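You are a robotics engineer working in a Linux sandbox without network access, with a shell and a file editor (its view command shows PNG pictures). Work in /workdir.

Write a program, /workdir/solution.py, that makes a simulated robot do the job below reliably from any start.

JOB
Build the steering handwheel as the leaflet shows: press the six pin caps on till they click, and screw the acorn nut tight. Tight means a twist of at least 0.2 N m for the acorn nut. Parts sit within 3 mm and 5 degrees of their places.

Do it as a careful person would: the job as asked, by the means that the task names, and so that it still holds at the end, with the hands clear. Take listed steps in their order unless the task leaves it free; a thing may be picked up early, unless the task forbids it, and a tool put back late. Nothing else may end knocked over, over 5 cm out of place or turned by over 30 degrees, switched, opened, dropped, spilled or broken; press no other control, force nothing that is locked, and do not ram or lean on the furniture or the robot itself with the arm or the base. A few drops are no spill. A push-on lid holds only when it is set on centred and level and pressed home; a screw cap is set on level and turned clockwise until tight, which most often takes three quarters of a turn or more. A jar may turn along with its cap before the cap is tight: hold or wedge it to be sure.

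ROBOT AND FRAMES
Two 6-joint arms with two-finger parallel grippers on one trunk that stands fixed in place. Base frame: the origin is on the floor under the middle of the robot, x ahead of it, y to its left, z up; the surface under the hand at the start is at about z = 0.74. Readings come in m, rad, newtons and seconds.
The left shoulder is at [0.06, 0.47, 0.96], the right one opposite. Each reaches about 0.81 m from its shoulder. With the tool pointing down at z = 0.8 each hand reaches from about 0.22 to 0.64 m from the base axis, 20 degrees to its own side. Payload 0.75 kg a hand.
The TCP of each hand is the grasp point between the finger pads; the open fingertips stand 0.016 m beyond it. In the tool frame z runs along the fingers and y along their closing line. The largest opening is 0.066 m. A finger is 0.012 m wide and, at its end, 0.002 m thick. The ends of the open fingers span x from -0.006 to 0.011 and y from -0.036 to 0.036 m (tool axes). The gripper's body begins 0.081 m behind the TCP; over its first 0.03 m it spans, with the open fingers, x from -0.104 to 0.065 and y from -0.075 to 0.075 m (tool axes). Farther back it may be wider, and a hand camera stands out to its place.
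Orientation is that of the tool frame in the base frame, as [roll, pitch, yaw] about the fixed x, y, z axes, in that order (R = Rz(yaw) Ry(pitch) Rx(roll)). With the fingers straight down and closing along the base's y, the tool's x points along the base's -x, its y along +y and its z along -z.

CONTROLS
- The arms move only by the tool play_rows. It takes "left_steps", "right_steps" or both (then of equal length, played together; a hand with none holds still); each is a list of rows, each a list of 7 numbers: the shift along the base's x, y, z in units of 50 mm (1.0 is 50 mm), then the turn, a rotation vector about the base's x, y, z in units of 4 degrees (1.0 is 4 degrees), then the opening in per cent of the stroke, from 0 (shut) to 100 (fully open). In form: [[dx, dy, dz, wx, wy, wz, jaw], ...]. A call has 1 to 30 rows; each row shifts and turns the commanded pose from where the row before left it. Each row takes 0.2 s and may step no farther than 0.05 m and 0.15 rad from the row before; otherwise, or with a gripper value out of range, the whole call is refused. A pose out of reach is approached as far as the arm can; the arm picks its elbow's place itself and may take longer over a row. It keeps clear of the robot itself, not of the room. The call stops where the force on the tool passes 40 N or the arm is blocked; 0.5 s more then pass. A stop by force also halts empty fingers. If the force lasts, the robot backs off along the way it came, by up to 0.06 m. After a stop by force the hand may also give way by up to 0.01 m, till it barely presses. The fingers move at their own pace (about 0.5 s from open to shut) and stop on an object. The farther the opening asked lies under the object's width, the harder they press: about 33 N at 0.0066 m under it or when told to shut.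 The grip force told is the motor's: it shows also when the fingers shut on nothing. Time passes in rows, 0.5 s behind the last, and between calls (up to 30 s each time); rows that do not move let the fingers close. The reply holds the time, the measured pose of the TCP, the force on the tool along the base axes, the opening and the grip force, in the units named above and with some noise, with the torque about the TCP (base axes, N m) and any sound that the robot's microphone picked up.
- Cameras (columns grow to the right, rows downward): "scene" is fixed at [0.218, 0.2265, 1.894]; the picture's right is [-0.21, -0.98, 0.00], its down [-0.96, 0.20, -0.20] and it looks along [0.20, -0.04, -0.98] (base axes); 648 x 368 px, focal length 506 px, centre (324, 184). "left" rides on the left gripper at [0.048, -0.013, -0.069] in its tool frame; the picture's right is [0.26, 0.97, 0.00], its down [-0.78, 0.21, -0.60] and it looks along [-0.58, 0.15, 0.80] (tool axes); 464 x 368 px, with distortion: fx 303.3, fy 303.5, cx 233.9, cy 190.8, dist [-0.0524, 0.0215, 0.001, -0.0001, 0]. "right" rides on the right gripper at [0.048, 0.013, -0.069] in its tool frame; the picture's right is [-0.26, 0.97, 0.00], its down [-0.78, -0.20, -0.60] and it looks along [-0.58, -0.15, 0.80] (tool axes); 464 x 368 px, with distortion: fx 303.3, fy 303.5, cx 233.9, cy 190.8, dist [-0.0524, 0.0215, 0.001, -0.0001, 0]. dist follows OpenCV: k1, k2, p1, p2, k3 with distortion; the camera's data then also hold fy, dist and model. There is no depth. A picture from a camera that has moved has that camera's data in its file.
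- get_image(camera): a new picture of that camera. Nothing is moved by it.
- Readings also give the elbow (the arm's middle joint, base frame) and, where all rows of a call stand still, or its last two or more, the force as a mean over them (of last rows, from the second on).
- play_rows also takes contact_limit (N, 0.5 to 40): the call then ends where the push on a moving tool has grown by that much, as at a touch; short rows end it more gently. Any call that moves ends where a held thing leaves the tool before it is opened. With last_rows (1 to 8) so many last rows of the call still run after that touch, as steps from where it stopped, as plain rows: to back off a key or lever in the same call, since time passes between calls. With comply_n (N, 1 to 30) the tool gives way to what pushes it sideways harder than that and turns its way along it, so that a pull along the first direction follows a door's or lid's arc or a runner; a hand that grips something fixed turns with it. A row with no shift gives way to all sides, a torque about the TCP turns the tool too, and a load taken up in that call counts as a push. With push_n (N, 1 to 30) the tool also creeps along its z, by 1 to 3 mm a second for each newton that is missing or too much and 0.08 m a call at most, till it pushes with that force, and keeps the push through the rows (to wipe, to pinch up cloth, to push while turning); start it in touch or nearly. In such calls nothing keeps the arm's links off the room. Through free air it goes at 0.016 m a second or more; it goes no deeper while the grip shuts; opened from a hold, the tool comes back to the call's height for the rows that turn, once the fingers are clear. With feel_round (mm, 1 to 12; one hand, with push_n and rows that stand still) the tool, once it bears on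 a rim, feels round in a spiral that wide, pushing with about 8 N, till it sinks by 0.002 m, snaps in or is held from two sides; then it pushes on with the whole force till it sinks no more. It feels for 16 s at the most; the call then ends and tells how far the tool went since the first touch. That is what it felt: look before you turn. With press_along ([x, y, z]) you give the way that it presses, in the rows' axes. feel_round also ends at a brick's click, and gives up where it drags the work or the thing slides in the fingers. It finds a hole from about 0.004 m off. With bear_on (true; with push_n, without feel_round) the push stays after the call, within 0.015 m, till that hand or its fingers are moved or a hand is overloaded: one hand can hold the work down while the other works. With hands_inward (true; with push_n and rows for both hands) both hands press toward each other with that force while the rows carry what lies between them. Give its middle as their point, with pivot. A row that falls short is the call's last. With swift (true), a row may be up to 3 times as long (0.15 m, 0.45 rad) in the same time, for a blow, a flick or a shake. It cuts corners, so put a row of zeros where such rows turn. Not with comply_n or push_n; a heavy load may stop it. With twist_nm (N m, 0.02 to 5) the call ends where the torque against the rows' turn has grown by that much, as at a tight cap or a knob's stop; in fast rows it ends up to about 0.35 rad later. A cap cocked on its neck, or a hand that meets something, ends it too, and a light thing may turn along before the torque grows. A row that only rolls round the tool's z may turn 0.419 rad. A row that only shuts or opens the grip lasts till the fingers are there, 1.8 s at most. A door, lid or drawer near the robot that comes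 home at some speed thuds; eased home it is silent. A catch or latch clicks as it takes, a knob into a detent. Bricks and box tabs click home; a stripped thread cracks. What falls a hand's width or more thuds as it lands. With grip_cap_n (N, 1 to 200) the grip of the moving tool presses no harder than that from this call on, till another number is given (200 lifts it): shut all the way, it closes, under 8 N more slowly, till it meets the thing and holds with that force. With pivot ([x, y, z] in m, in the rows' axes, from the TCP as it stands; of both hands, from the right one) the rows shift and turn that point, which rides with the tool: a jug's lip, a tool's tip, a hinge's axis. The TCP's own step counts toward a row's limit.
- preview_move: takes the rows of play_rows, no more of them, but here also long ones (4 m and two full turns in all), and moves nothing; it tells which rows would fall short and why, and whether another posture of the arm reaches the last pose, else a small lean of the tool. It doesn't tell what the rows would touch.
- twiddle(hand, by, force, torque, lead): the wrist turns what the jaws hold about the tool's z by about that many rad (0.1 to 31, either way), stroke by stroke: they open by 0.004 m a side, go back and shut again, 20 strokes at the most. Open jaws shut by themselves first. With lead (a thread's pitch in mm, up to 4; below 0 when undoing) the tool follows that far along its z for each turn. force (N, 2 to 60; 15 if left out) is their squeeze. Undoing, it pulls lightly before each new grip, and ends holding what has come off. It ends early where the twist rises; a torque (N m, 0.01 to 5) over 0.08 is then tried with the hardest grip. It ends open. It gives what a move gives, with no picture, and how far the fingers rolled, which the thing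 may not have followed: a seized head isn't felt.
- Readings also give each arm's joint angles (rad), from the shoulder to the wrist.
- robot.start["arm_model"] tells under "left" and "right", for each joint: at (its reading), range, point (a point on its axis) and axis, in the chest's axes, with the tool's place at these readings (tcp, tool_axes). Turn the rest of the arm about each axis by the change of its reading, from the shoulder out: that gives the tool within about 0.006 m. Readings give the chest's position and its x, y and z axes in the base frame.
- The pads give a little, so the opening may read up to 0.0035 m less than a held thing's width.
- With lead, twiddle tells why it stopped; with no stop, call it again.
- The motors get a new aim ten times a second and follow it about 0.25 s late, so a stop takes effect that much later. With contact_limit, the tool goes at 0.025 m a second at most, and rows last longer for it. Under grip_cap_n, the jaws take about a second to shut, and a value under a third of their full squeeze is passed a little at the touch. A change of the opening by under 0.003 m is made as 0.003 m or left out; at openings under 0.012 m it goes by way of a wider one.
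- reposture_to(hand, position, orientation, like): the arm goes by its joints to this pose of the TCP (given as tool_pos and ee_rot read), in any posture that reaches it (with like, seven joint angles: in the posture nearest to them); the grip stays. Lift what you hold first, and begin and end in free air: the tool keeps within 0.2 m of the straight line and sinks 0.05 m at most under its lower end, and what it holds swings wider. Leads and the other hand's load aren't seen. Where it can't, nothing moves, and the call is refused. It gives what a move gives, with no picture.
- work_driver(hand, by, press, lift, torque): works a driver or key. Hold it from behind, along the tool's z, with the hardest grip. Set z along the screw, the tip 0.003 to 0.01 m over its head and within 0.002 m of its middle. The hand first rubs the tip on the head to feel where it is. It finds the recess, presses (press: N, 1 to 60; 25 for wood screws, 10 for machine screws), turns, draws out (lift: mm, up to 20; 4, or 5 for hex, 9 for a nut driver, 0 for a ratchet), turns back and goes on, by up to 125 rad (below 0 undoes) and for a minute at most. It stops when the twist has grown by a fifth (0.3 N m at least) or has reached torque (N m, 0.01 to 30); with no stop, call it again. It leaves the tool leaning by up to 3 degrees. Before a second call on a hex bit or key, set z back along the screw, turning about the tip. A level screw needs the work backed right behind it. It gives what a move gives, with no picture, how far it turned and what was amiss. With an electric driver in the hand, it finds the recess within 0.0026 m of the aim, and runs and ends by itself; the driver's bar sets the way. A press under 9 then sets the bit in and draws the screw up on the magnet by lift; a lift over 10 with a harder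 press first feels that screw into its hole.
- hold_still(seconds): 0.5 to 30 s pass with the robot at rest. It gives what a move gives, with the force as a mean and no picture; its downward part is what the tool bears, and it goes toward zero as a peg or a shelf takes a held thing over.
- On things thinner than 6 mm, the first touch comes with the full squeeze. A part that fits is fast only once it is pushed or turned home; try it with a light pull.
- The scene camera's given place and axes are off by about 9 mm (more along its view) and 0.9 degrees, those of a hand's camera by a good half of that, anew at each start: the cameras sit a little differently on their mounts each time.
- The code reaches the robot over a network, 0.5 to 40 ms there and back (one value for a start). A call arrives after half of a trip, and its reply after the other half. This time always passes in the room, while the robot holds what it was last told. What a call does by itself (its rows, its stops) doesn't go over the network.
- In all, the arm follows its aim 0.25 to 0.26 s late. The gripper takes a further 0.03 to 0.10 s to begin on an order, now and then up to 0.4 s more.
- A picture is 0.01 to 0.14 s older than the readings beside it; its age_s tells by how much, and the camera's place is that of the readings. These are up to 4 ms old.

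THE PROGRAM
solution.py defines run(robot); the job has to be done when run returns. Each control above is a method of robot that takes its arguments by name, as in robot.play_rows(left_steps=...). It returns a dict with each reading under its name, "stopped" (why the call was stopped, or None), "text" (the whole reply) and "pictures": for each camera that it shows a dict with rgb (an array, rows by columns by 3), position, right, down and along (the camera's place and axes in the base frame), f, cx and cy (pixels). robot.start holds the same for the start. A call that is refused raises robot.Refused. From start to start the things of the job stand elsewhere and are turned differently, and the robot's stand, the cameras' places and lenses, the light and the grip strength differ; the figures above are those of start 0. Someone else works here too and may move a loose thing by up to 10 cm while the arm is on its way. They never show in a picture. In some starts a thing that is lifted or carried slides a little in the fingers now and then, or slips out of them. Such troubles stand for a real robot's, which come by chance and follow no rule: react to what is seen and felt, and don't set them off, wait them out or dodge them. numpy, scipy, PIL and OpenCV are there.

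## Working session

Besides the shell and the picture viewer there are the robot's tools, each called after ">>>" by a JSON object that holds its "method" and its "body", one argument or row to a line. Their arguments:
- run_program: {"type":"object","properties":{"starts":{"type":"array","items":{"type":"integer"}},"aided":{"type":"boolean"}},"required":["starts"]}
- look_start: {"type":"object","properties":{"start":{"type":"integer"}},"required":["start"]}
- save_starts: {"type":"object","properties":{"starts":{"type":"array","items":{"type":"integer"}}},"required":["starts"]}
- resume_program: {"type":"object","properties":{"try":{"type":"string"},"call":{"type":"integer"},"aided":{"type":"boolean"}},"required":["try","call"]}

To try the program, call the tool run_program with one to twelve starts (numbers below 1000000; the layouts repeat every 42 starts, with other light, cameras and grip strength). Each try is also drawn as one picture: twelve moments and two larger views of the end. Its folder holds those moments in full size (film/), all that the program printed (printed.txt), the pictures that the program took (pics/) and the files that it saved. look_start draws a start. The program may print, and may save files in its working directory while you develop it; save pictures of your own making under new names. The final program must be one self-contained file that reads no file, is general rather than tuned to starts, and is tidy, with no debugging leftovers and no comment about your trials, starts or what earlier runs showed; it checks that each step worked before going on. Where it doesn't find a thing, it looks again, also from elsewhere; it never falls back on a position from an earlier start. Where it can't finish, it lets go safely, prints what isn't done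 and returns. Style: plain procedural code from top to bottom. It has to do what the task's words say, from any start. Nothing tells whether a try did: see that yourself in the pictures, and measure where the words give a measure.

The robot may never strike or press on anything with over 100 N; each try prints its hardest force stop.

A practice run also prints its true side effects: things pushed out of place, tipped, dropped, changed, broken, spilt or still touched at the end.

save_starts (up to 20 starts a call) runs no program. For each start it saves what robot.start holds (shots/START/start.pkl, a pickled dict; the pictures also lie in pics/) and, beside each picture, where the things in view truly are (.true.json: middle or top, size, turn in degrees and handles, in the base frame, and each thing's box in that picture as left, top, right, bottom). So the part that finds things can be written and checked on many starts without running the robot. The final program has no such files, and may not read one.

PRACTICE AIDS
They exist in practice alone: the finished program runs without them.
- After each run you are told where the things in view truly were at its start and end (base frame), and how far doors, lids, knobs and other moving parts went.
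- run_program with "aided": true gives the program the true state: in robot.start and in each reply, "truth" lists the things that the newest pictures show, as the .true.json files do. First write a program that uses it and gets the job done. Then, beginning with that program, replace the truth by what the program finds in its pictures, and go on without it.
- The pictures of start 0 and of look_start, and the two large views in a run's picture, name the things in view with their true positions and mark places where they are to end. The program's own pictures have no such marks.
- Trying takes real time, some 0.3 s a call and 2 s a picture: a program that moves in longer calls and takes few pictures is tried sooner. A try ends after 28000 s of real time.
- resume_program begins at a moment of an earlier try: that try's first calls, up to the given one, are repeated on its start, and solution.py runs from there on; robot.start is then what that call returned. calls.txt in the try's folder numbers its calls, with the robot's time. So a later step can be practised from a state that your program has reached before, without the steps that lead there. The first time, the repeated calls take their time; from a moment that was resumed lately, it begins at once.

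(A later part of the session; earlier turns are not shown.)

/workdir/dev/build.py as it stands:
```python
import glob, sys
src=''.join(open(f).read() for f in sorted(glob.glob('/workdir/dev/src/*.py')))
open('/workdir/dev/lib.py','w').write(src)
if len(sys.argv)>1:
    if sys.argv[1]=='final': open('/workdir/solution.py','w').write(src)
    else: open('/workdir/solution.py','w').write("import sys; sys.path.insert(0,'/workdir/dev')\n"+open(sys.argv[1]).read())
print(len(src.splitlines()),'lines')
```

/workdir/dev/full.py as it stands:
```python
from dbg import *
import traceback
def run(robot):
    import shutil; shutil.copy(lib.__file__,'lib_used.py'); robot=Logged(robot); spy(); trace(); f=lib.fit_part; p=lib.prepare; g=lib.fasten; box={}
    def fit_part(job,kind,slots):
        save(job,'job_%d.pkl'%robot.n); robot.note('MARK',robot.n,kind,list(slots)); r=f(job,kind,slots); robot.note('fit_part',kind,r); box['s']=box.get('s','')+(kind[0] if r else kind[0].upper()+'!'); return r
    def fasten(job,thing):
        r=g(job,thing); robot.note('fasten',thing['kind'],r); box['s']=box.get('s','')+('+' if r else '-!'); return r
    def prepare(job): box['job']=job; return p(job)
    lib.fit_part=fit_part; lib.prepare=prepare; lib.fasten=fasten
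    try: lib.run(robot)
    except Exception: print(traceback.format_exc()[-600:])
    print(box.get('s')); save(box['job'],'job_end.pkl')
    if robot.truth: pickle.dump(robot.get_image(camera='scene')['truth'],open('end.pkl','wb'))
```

View /tmp/m.png

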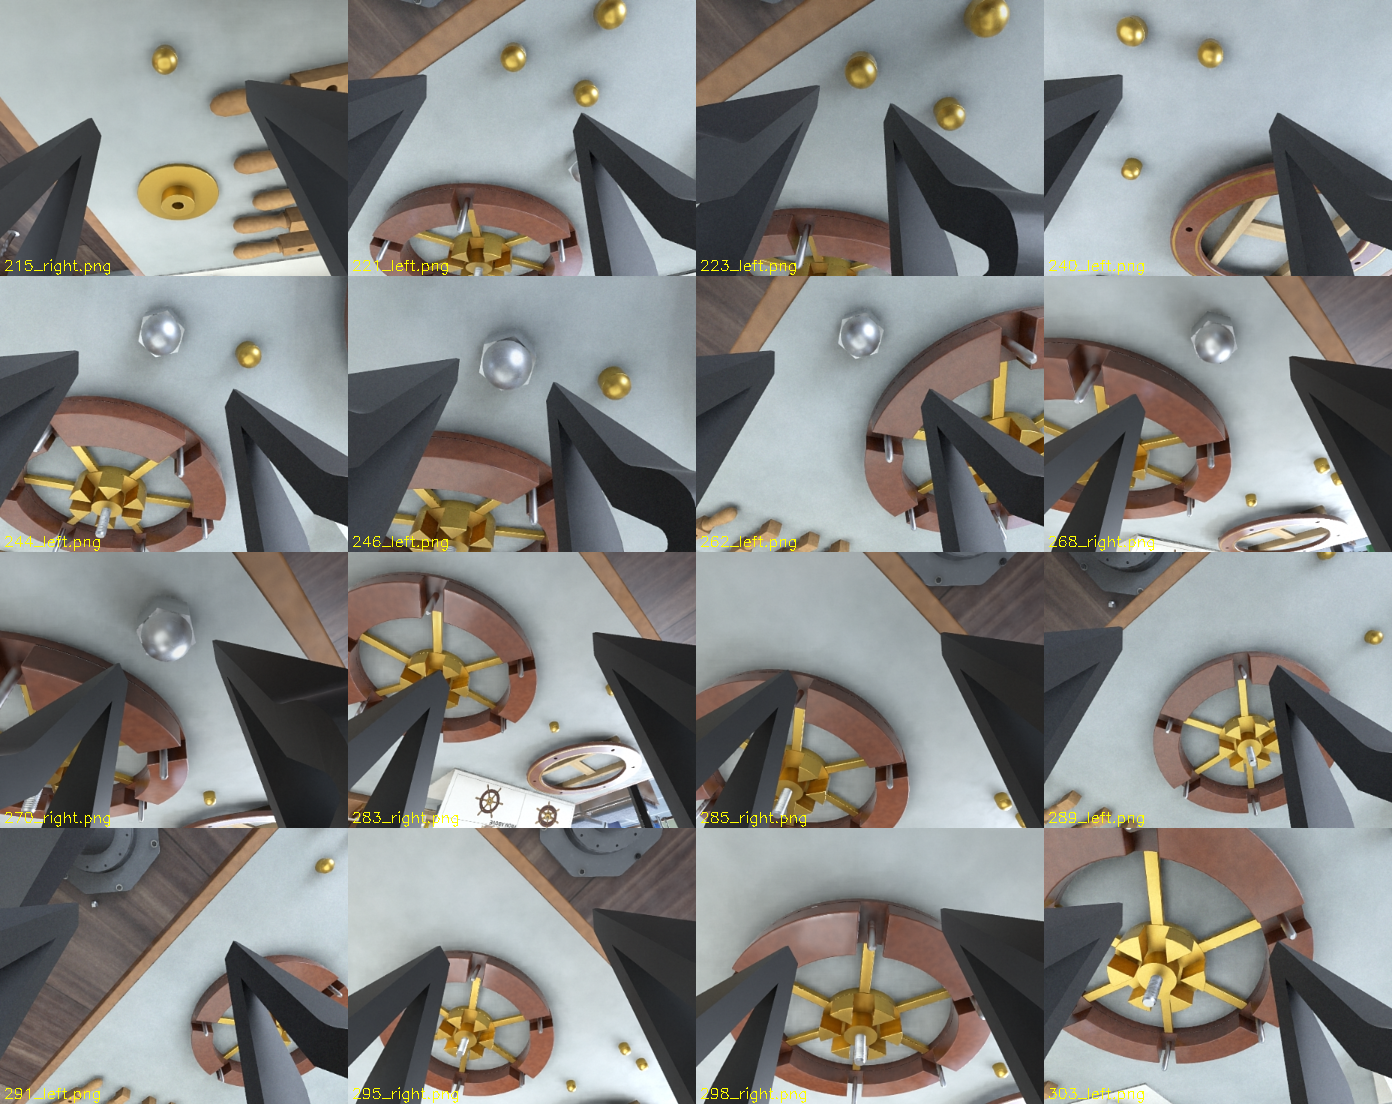

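```bash
cd /workdir && grep -n twiddle runs/039_start65/calls.txt; sed -n 1085,1165p runs/039_start65/calls.txt | awk '{printf "%s %s %s | ", $1,$2,substr($4,1,4)}'; python -c "
import cv2,numpy as np,glob
fs=sorted(glob.glob('runs/039_start65/pics/*.png'),key=lambda f:int(f.split('/')[-1].split('_')[0]))
fs=fs[-44:-24]
ims=[]
for f in fs:
    im=cv2.resize(cv2.imread(f),(290,230)); cv2.putText(im,f.split('/')[-1],(3,224),0,.5,(0,255,255)); ims.append(im)
cv2.imwrite('/tmp/m.png',np.vstack([np.hstack(ims[i:i+5]) for i in range(0,20,5)]))
"
```

```text
1116:1116 1308.4 s twiddle
1129:1129 1356.3 s twiddle
1141:1141 1404.1 s twiddle
1085 1235.1 play | 1086 1235.8 play | 1087 1237.1 play | 1088 1238.6 play | 1089 1239.9 play | 1090 1239.9 get_ | 1091 1244.1 play | 1092 1244.8 play | 1093 1244.8 get_ | 1094 1245.9 play | 1095 1245.9 get_ | 1096 1247.1 play | 1097 1247.8 play | 1098 1248.5 play | 1099 1249.2 play | 1100 1250.5 play | 1101 1251.6 play | 1102 1255.2 play | 1103 1255.9 play | 1104 1255.9 get_ | 1105 1258.1 play | 1106 1258.8 play | 1107 1259.5 play | 1108 1260.2 play | 1109 1261.0 play | 1110 1261.0 get_ | 1111 1262.5 play | 1112 1263.2 play | 1113 1263.9 play | 1114 1264.6 play | 1115 1265.3 play | 1116 1308.4 twid | 1117 1309.7 play | 1118 1311.2 play | 1119 1317.0 play | 1120 1317.0 get_ | 1121 1319.3 play | 1122 1319.3 get_ | 1123 1320.7 play | 1124 1321.6 play | 1125 1322.3 play | 1126 1323.0 play | 1127 1323.7 play | 1128 1325.0 play | 1129 1356.3 twid | 1130 1357.6 play | 1131 1359.2 play | 1132 1364.9 play | 1133 1364.9 get_ | 1134 1367.1 play | 1135 1367.1 get_ | 1136 1368.4 play | 1137 1369.2 play | 1138 1369.8 play | 1139 1370.6 play | 1140 1371.9 play | 1141 1404.1 twid | 1142 1405.4 play | 1143 1406.9 play | 1144 1412.7 play | 1145 1412.7 get_ | 1146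 1414.4 play | 1147 1414.4 get_ | 1148 1415.5 play | 1149 1416.2 play | 1150 1416.9 play | 1151 1418.2 play | 1152 1419.8 play | 1153 1425.4 play | 1154 1425.4 get_ | 1155 1432.1 get_ | 1156 1438.5 play | 1157 1438.5 get_ | 1158 1441.0 play | 1159 1441.0 get_ | 1160 1442.2 play | 1161 1442.9 play | 1162 1443.6 play | 1163 1444.9 play | 1164 1446.4 play | 1165 1452.0 play | 
```

View /tmp/m.png

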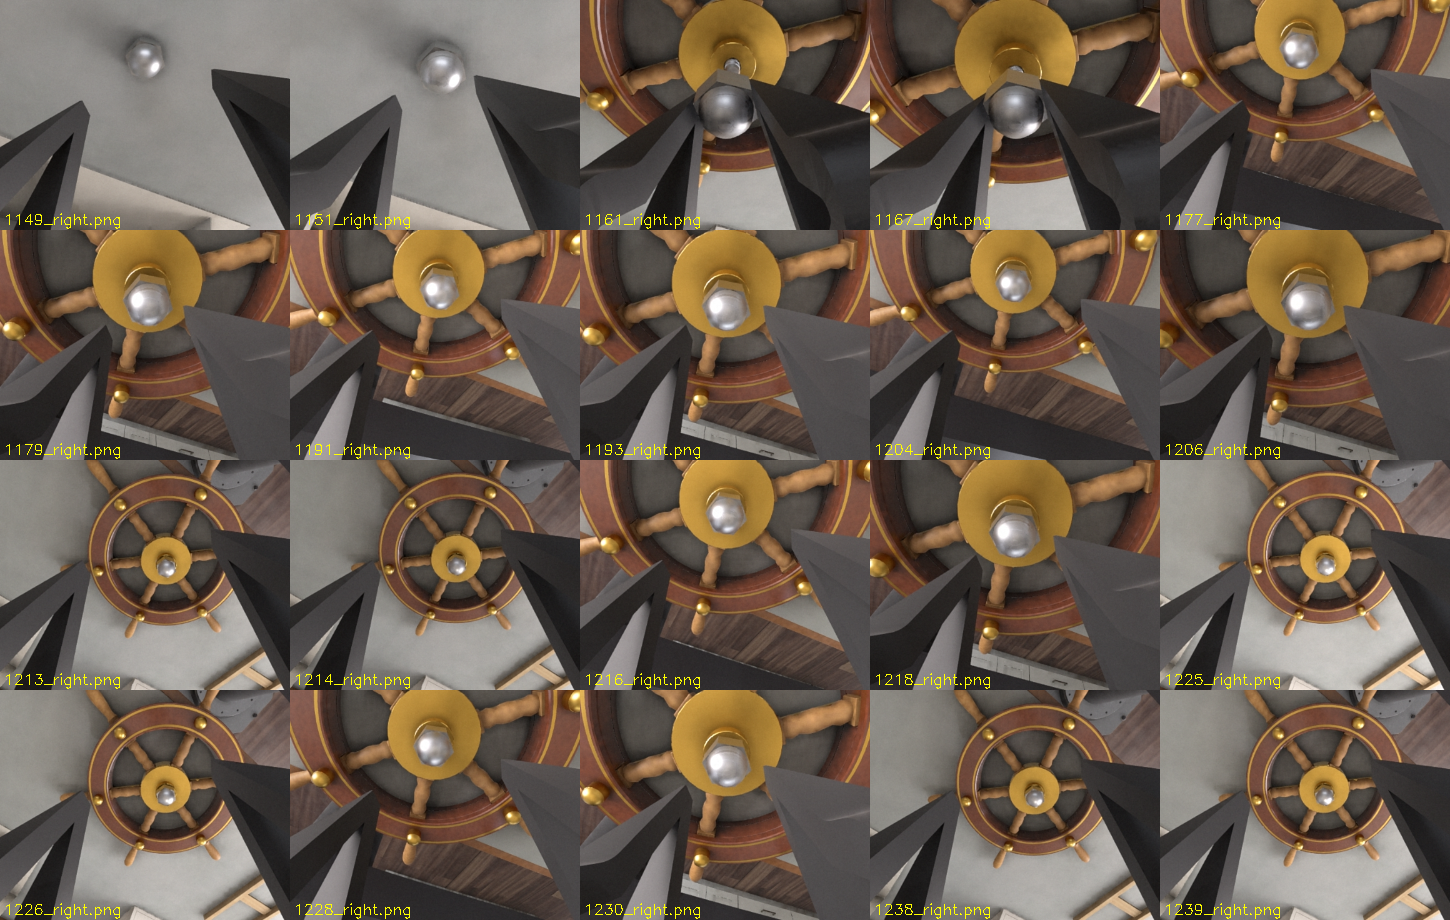

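```bash
cd /workdir && cat dev/src/20_arm.py
```

```text
# ---------------------------------------------------------------- arms

def new_arm(start, hand):
    """The model and state of an arm. Its true joint angles are its readings plus "bias"."""
    model, chest = start["arm_model"][hand], np.array(start["chest position"])
    axes = np.array(model["axis"])[JOINTS]
    points = np.array(model["point"])[JOINTS] + chest
    home = pose(nearest_rotation(model["tool_axes"]), np.array(model["tcp"]) + chest)
    angles = np.array(model["at"])[JOINTS]
    given = inverse(home) @ camera_pose(start["pictures"][hand])
    # The wrist is kept bent, away from where it would flip over.
    limits = np.array(model["range"])[JOINTS]
    limits[3], limits[4, 0] = (-75 * DEG, 75 * DEG), 8 * DEG
    return {"axes": axes / np.linalg.norm(axes, axis=1)[:, None], "points": points,
            "home": home, "home_angles": angles, "limits": limits,
            "shoulder": points[1], "angles": angles, "bias": np.zeros(6),
            "given_mount": given, "mount": given, "pictures": 1,
            "command": home, "droop": np.zeros(6), "slack": np.zeros(6), "unloaded": np.inf,
            "jaw": STROKE, "width": STROKE, "held": None}


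def forward(arm, angles):
    """The tool's pose at these joint angles, and its Jacobian."""
    chain, axes, points = np.eye(4), [], []
    for axis, point, turn in zip(arm["axes"], arm["points"], angles - arm["home_angles"]):
        axes.append(chain[:3, :3] @ axis)
        points.append(placed(chain, point))
        swing = rotation(axis * turn)
        chain = chain @ pose(swing, point - swing @ point)
    tool = chain @ arm["home"]
    return tool, np.vstack([np.cross(axes, tool[:3, 3] - np.array(points)).T, np.array(axes).T])


def joint_angles(arm, goal, seed=None):
    """The joint angles, elbow up, that bring the tool to a pose, drawn back if it is too far."""
    beyond = max(0.0, 1 - FULL_REACH / stretch(arm, goal))
    goal = level(*beyond * (arm["shoulder"] - wrist_of(goal))) @ goal
    if seed is None:
        out = bearing(wrist_of(goal) - arm["shoulder"])
        side = np.sign(arm["axes"][0, 2])
        seed = np.array([side * out, 0.4, 1.2, 0.0, 1.4, side * wrapped(out - bearing(-goal[:2, 0]))])
    angles, weights = seed.copy(), np.array([1, 1, 1, 0.2, 0.2, 0.2])
    for _ in range(30):
        tool, jacobian = forward(arm, angles)
        error, jacobian = gap(goal, tool) * weights, jacobian * weights[:, None]
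        if np.linalg.norm(error) < 1e-5:
            break
        step = np.linalg.solve(jacobian.T @ jacobian + 1e-6 * np.eye(6), jacobian.T @ error)
        angles += step * min(1, 0.4 / np.abs(step).max())
        angles[2] = max(angles[2], 0.22)
    return angles


def wrist_of(tool):
    return tool[:3, 3] - TOOL_LENGTH * tool[:3, 2]


def stretch(arm, tool):
    return np.linalg.norm(wrist_of(tool) - arm["shoulder"])


def reaches(arm, tool):
    if not 0.16 < stretch(arm, tool) < WRIST_REACH:
        return False
    angles = joint_angles(arm, tool)
    in_range = np.clip(angles - arm["bias"], *(arm["limits"] + JOINT_MARGIN).T) + arm["bias"]
    return np.linalg.norm(gap(tool, forward(arm, in_range)[0])) < 1e-3


def tool_pose(arm):
    """Where the tool truly is."""
    return forward(arm, arm["angles"] + arm["bias"])[0]


def take_readings(job, reply):
    job["reply"] = reply
    job["heard"] += reply.get("heard") or ""
    for hand in HANDS:
        arm = job[hand]
        roll, pitch, yaw = reply[hand + "_ee_rot"]
        axes = rotation([0, 0, yaw]) @ rotation([0, pitch, 0]) @ rotation([roll, 0, 0])
        seed = np.array(reply[hand + "_joint angles"])[JOINTS]
        arm["angles"] = joint_angles(arm, pose(axes, reply[hand + "_tool_pos"]), seed)
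        arm["width"] = reply[hand + "_width"]


def note_droop(arm):
    """Notes how far the command lies from where the tool has come to rest in free air."""
    arm["droop"] = gap(arm["command"], forward(arm, arm["angles"] + SLACK * arm["slack"])[0])


def forget_command(arm):
    """After a stop, or a move of the robot's own, the command is taken to be where the tool is."""
    arm["command"], arm["droop"], arm["slack"] = forward(arm, arm["angles"])[0], np.zeros(6), np.zeros(6)


def play(job, hand, commands, pause=0, **options):
    """Sends commanded poses as rows, then still rows. Returns why it stopped, or None."""
    arm, steps = job[hand], []
    for command in commands:
        step = gap(command, arm["command"])
        count = int(max(np.linalg.norm(step[:3]) / 0.049, np.linalg.norm(step[3:]) / 0.147)) + 1
        steps += [step / count] * count
        arm["command"] = command
    steps += [np.zeros(6)] * pause
    jaw = float(np.clip(100 * arm["jaw"] / STROKE, 0, 100))
    rows = [np.r_[step[:3] / 0.05, step[3:] / (4 * DEG), jaw].tolist() for step in steps]
    for first in range(0, len(rows), 30):
        reply = job["robot"].play_rows(**{hand + "_steps": rows[first:first + 30]}, **options)
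        take_readings(job, reply)
        if reply["stopped"] or "out of reach" in reply["text"]:
            forget_command(arm)
            return reply["stopped"] or "out of reach"
    return None


def move(job, hand, *goals, step=0.03, free=True, lifted=None):
    """Moves the tool straight to each true pose in turn, taking up the slack of the joints.

    A move that may touch something is not free. The function lifted sets the height on the way.
    """
    arm = job[hand]
    angles, commands, arm["unloaded"] = arm["angles"], [], np.inf
    limits = (arm["limits"] + JOINT_MARGIN / 2).T
    for goal in goals:
        first, last = angles, np.clip(joint_angles(arm, goal) - arm["bias"], *limits)
        start, end = (forward(arm, read + arm["bias"])[0][:3, 3] for read in (first, last))
        count = int(max(np.linalg.norm(end - start) / step, np.abs(last - first).max() / 0.12)) + 1
        for share in np.arange(1, count + 1) / count:
            between = first + share * (last - first) + arm["bias"]
            target = pose(forward(arm, between)[0][:3, :3], start + share * (end - start))
            target = lifted(target) if lifted else target
            following = np.clip(joint_angles(arm, target, between) - arm["bias"], *limits)
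            arm["slack"] = np.clip(arm["slack"] + (following - angles) / (0.04 * DEG), -1, 1)
            angles = following
            commands.append(displaced(forward(arm, angles + SLACK * arm["slack"])[0], arm["droop"]))
    stopped = play(job, hand, commands)
    if free and not stopped:
        note_droop(arm)
    return stopped


def push(job, hand, goal, *forces):
    """Commands the soft joints as far beyond a pose as they need to push down there with each force in turn."""
    arm = job[hand]
    angles = joint_angles(arm, goal, arm["angles"] + arm["bias"]) - arm["bias"]
    bend = -forward(arm, angles)[1][2] / STIFFNESS
    commands = [forward(arm, angles + SLACK * arm["slack"] + force * bend)[0] for force in forces]
    return play(job, hand, [displaced(command, arm["droop"]) for command in commands], pause=2)


def descend(job, hand, goal, stride=0.003, force=5.0):
    """Comes down to a pose step by step till it is there or meets a force. Returns how far short it stays.

    The joints' friction lets small errors be taken out only on the way. Steps that turn the tool
    are less exact, so only a marked error of its yaw is corrected.
    """
    arm = job[hand]
    for _ in range(16):
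        error = gap(goal, tool_pose(arm))
        if error[2] > -0.001:
            break
        drop, turn = min(-error[2], max(stride, -error[2] / 2)), error[5] * (abs(error[5]) > 0.3 * DEG)
        stopped = play(job, hand, [displaced(arm["command"], np.r_[0.7 * error[:2], -drop, 0, 0, turn])])
        load = job["reply"][hand + "_ft_force"][2]
        arm["unloaded"] = min(arm["unloaded"], load)
        if stopped or load > arm["unloaded"] + force:
            break
        if load < arm["unloaded"] + 3:
            note_droop(arm)
    return gap(tool_pose(arm), goal)[2]


def set_jaw(job, hand, opening, **options):
    job[hand]["jaw"] = opening
    play(job, hand, [], pause=3, **options)
    return job[hand]["width"]


def tip_of(tool):
    return placed(tool, TIP)


def lean_of(tool):
    return np.arccos(np.clip(-tool[2, 2], -1, 1))


def facing(tool):
    return bearing(-tool[:2, 0])


def drawn_in(tool):
    """The nearest pose in which the tool has room to swing round."""
    upright = pointing(tip_of(tool), facing(tool))
    tool = displaced(upright, gap(tool, upright) * min(1.0, 20 * DEG / (lean_of(tool) + 1e-9)))
    return level(x=np.clip(tool[0, 3], NEAR, FAR) - tool[0, 3]) @ tool


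def passing_height(job, hand, tool):
    """The fingertips' height at which a held part passes closely over whatever lies near it."""
    thing = {**job[hand]["held"], "pose": tool @ job[hand]["hold"]}
    tops = [below["pose"][2, 3] + BOUNDS[below["kind"]][2]
            - 0.6 * max(0.0, apart(footprint(below), footprint(thing)) - 0.035) for below in everything(job)]
    floor = TABLE + REST_HEIGHT * (apart(job["rest"], footprint(thing)) < 0.035)
    underside = placed(thing["pose"], PLANS[thing["kind"]][0] * [1, 1, 0])[:, 2].min()
    return max(tops + [floor]) + 0.025 + max(0.0, tip_of(tool)[2] - underside)


def travel(job, hand, goal, height=0.075):
    """Goes to a pose clear of the things on the table, the deck and the stands. Returns whether it got there."""
    arm = job[hand]

    def lifted(tool):
        if arm["held"] and lean_of(tool) < 12 * DEG:
            return raised(tool, passing_height(job, hand, tool) + extra - tip_of(tool)[2])
        return raised(tool, max(0.0, TABLE + height + extra - tip_of(tool)[2]))

    for extra in (0.0, 0.04, 0.08):
        start = tool_pose(arm)
        way = np.linalg.norm(gap(goal, start) * [1, 1, 0, 0.1, 0.1, 0.1])
        corners = [drawn_in(tool) for tool in (start, goal) if way > 0.08 and not NEAR < tool[0, 3] < FAR]
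        route = [lifted(tool) for tool in [start] + corners + [goal]]
        stopped = way > 0.02 and (route[0][2, 3] > start[2, 3] + 0.004 and move(job, hand, route[0], step=0.035)
                                  or move(job, hand, *route[1:], step=0.035, lifted=lifted))
        if not stopped and (way <= 0.02 or abs(route[-1][2, 3] - goal[2, 3]) > 0.001):
            stopped = move(job, hand, goal)
        if arm["held"] and not holding(job, hand):
            return False
        if not stopped and np.linalg.norm(gap(goal, tool_pose(arm)) * [1, 1, 1, 0.1, 0.1, 0.1]) < 0.03:
            return True
    return False


def park(job, hand):
    """Takes a hand out of the other's way."""
    tip = job[hand]["shoulder"] * [1, 0.9, 0] + [0.24, 0, TABLE + 0.24]
    if np.linalg.norm(tip_of(tool_pose(job[hand])) - tip) > 0.04:
        travel(job, hand, pointing(tip, 0.0), 0.1)


def other(hand):
    return HANDS[1 - HANDS.index(hand)]
```

```bash
cd /workdir/dev && python - <<'E'
s=open('full.py').read()
s=s.replace("    lib.fit_part=fit_part;","""    se=lib.search
    def search(job,near):
        r=se(job,near); box['lost']=box.get('lost',0)+(not r)
        if box['lost']>1 or robot.n>1750: raise RuntimeError('given up')
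        return r
    lib.search=search; lib.fit_part=fit_part;""")
open('full.py','w').write(s)
E
python build.py full.py
```

```text
2125 lines
```

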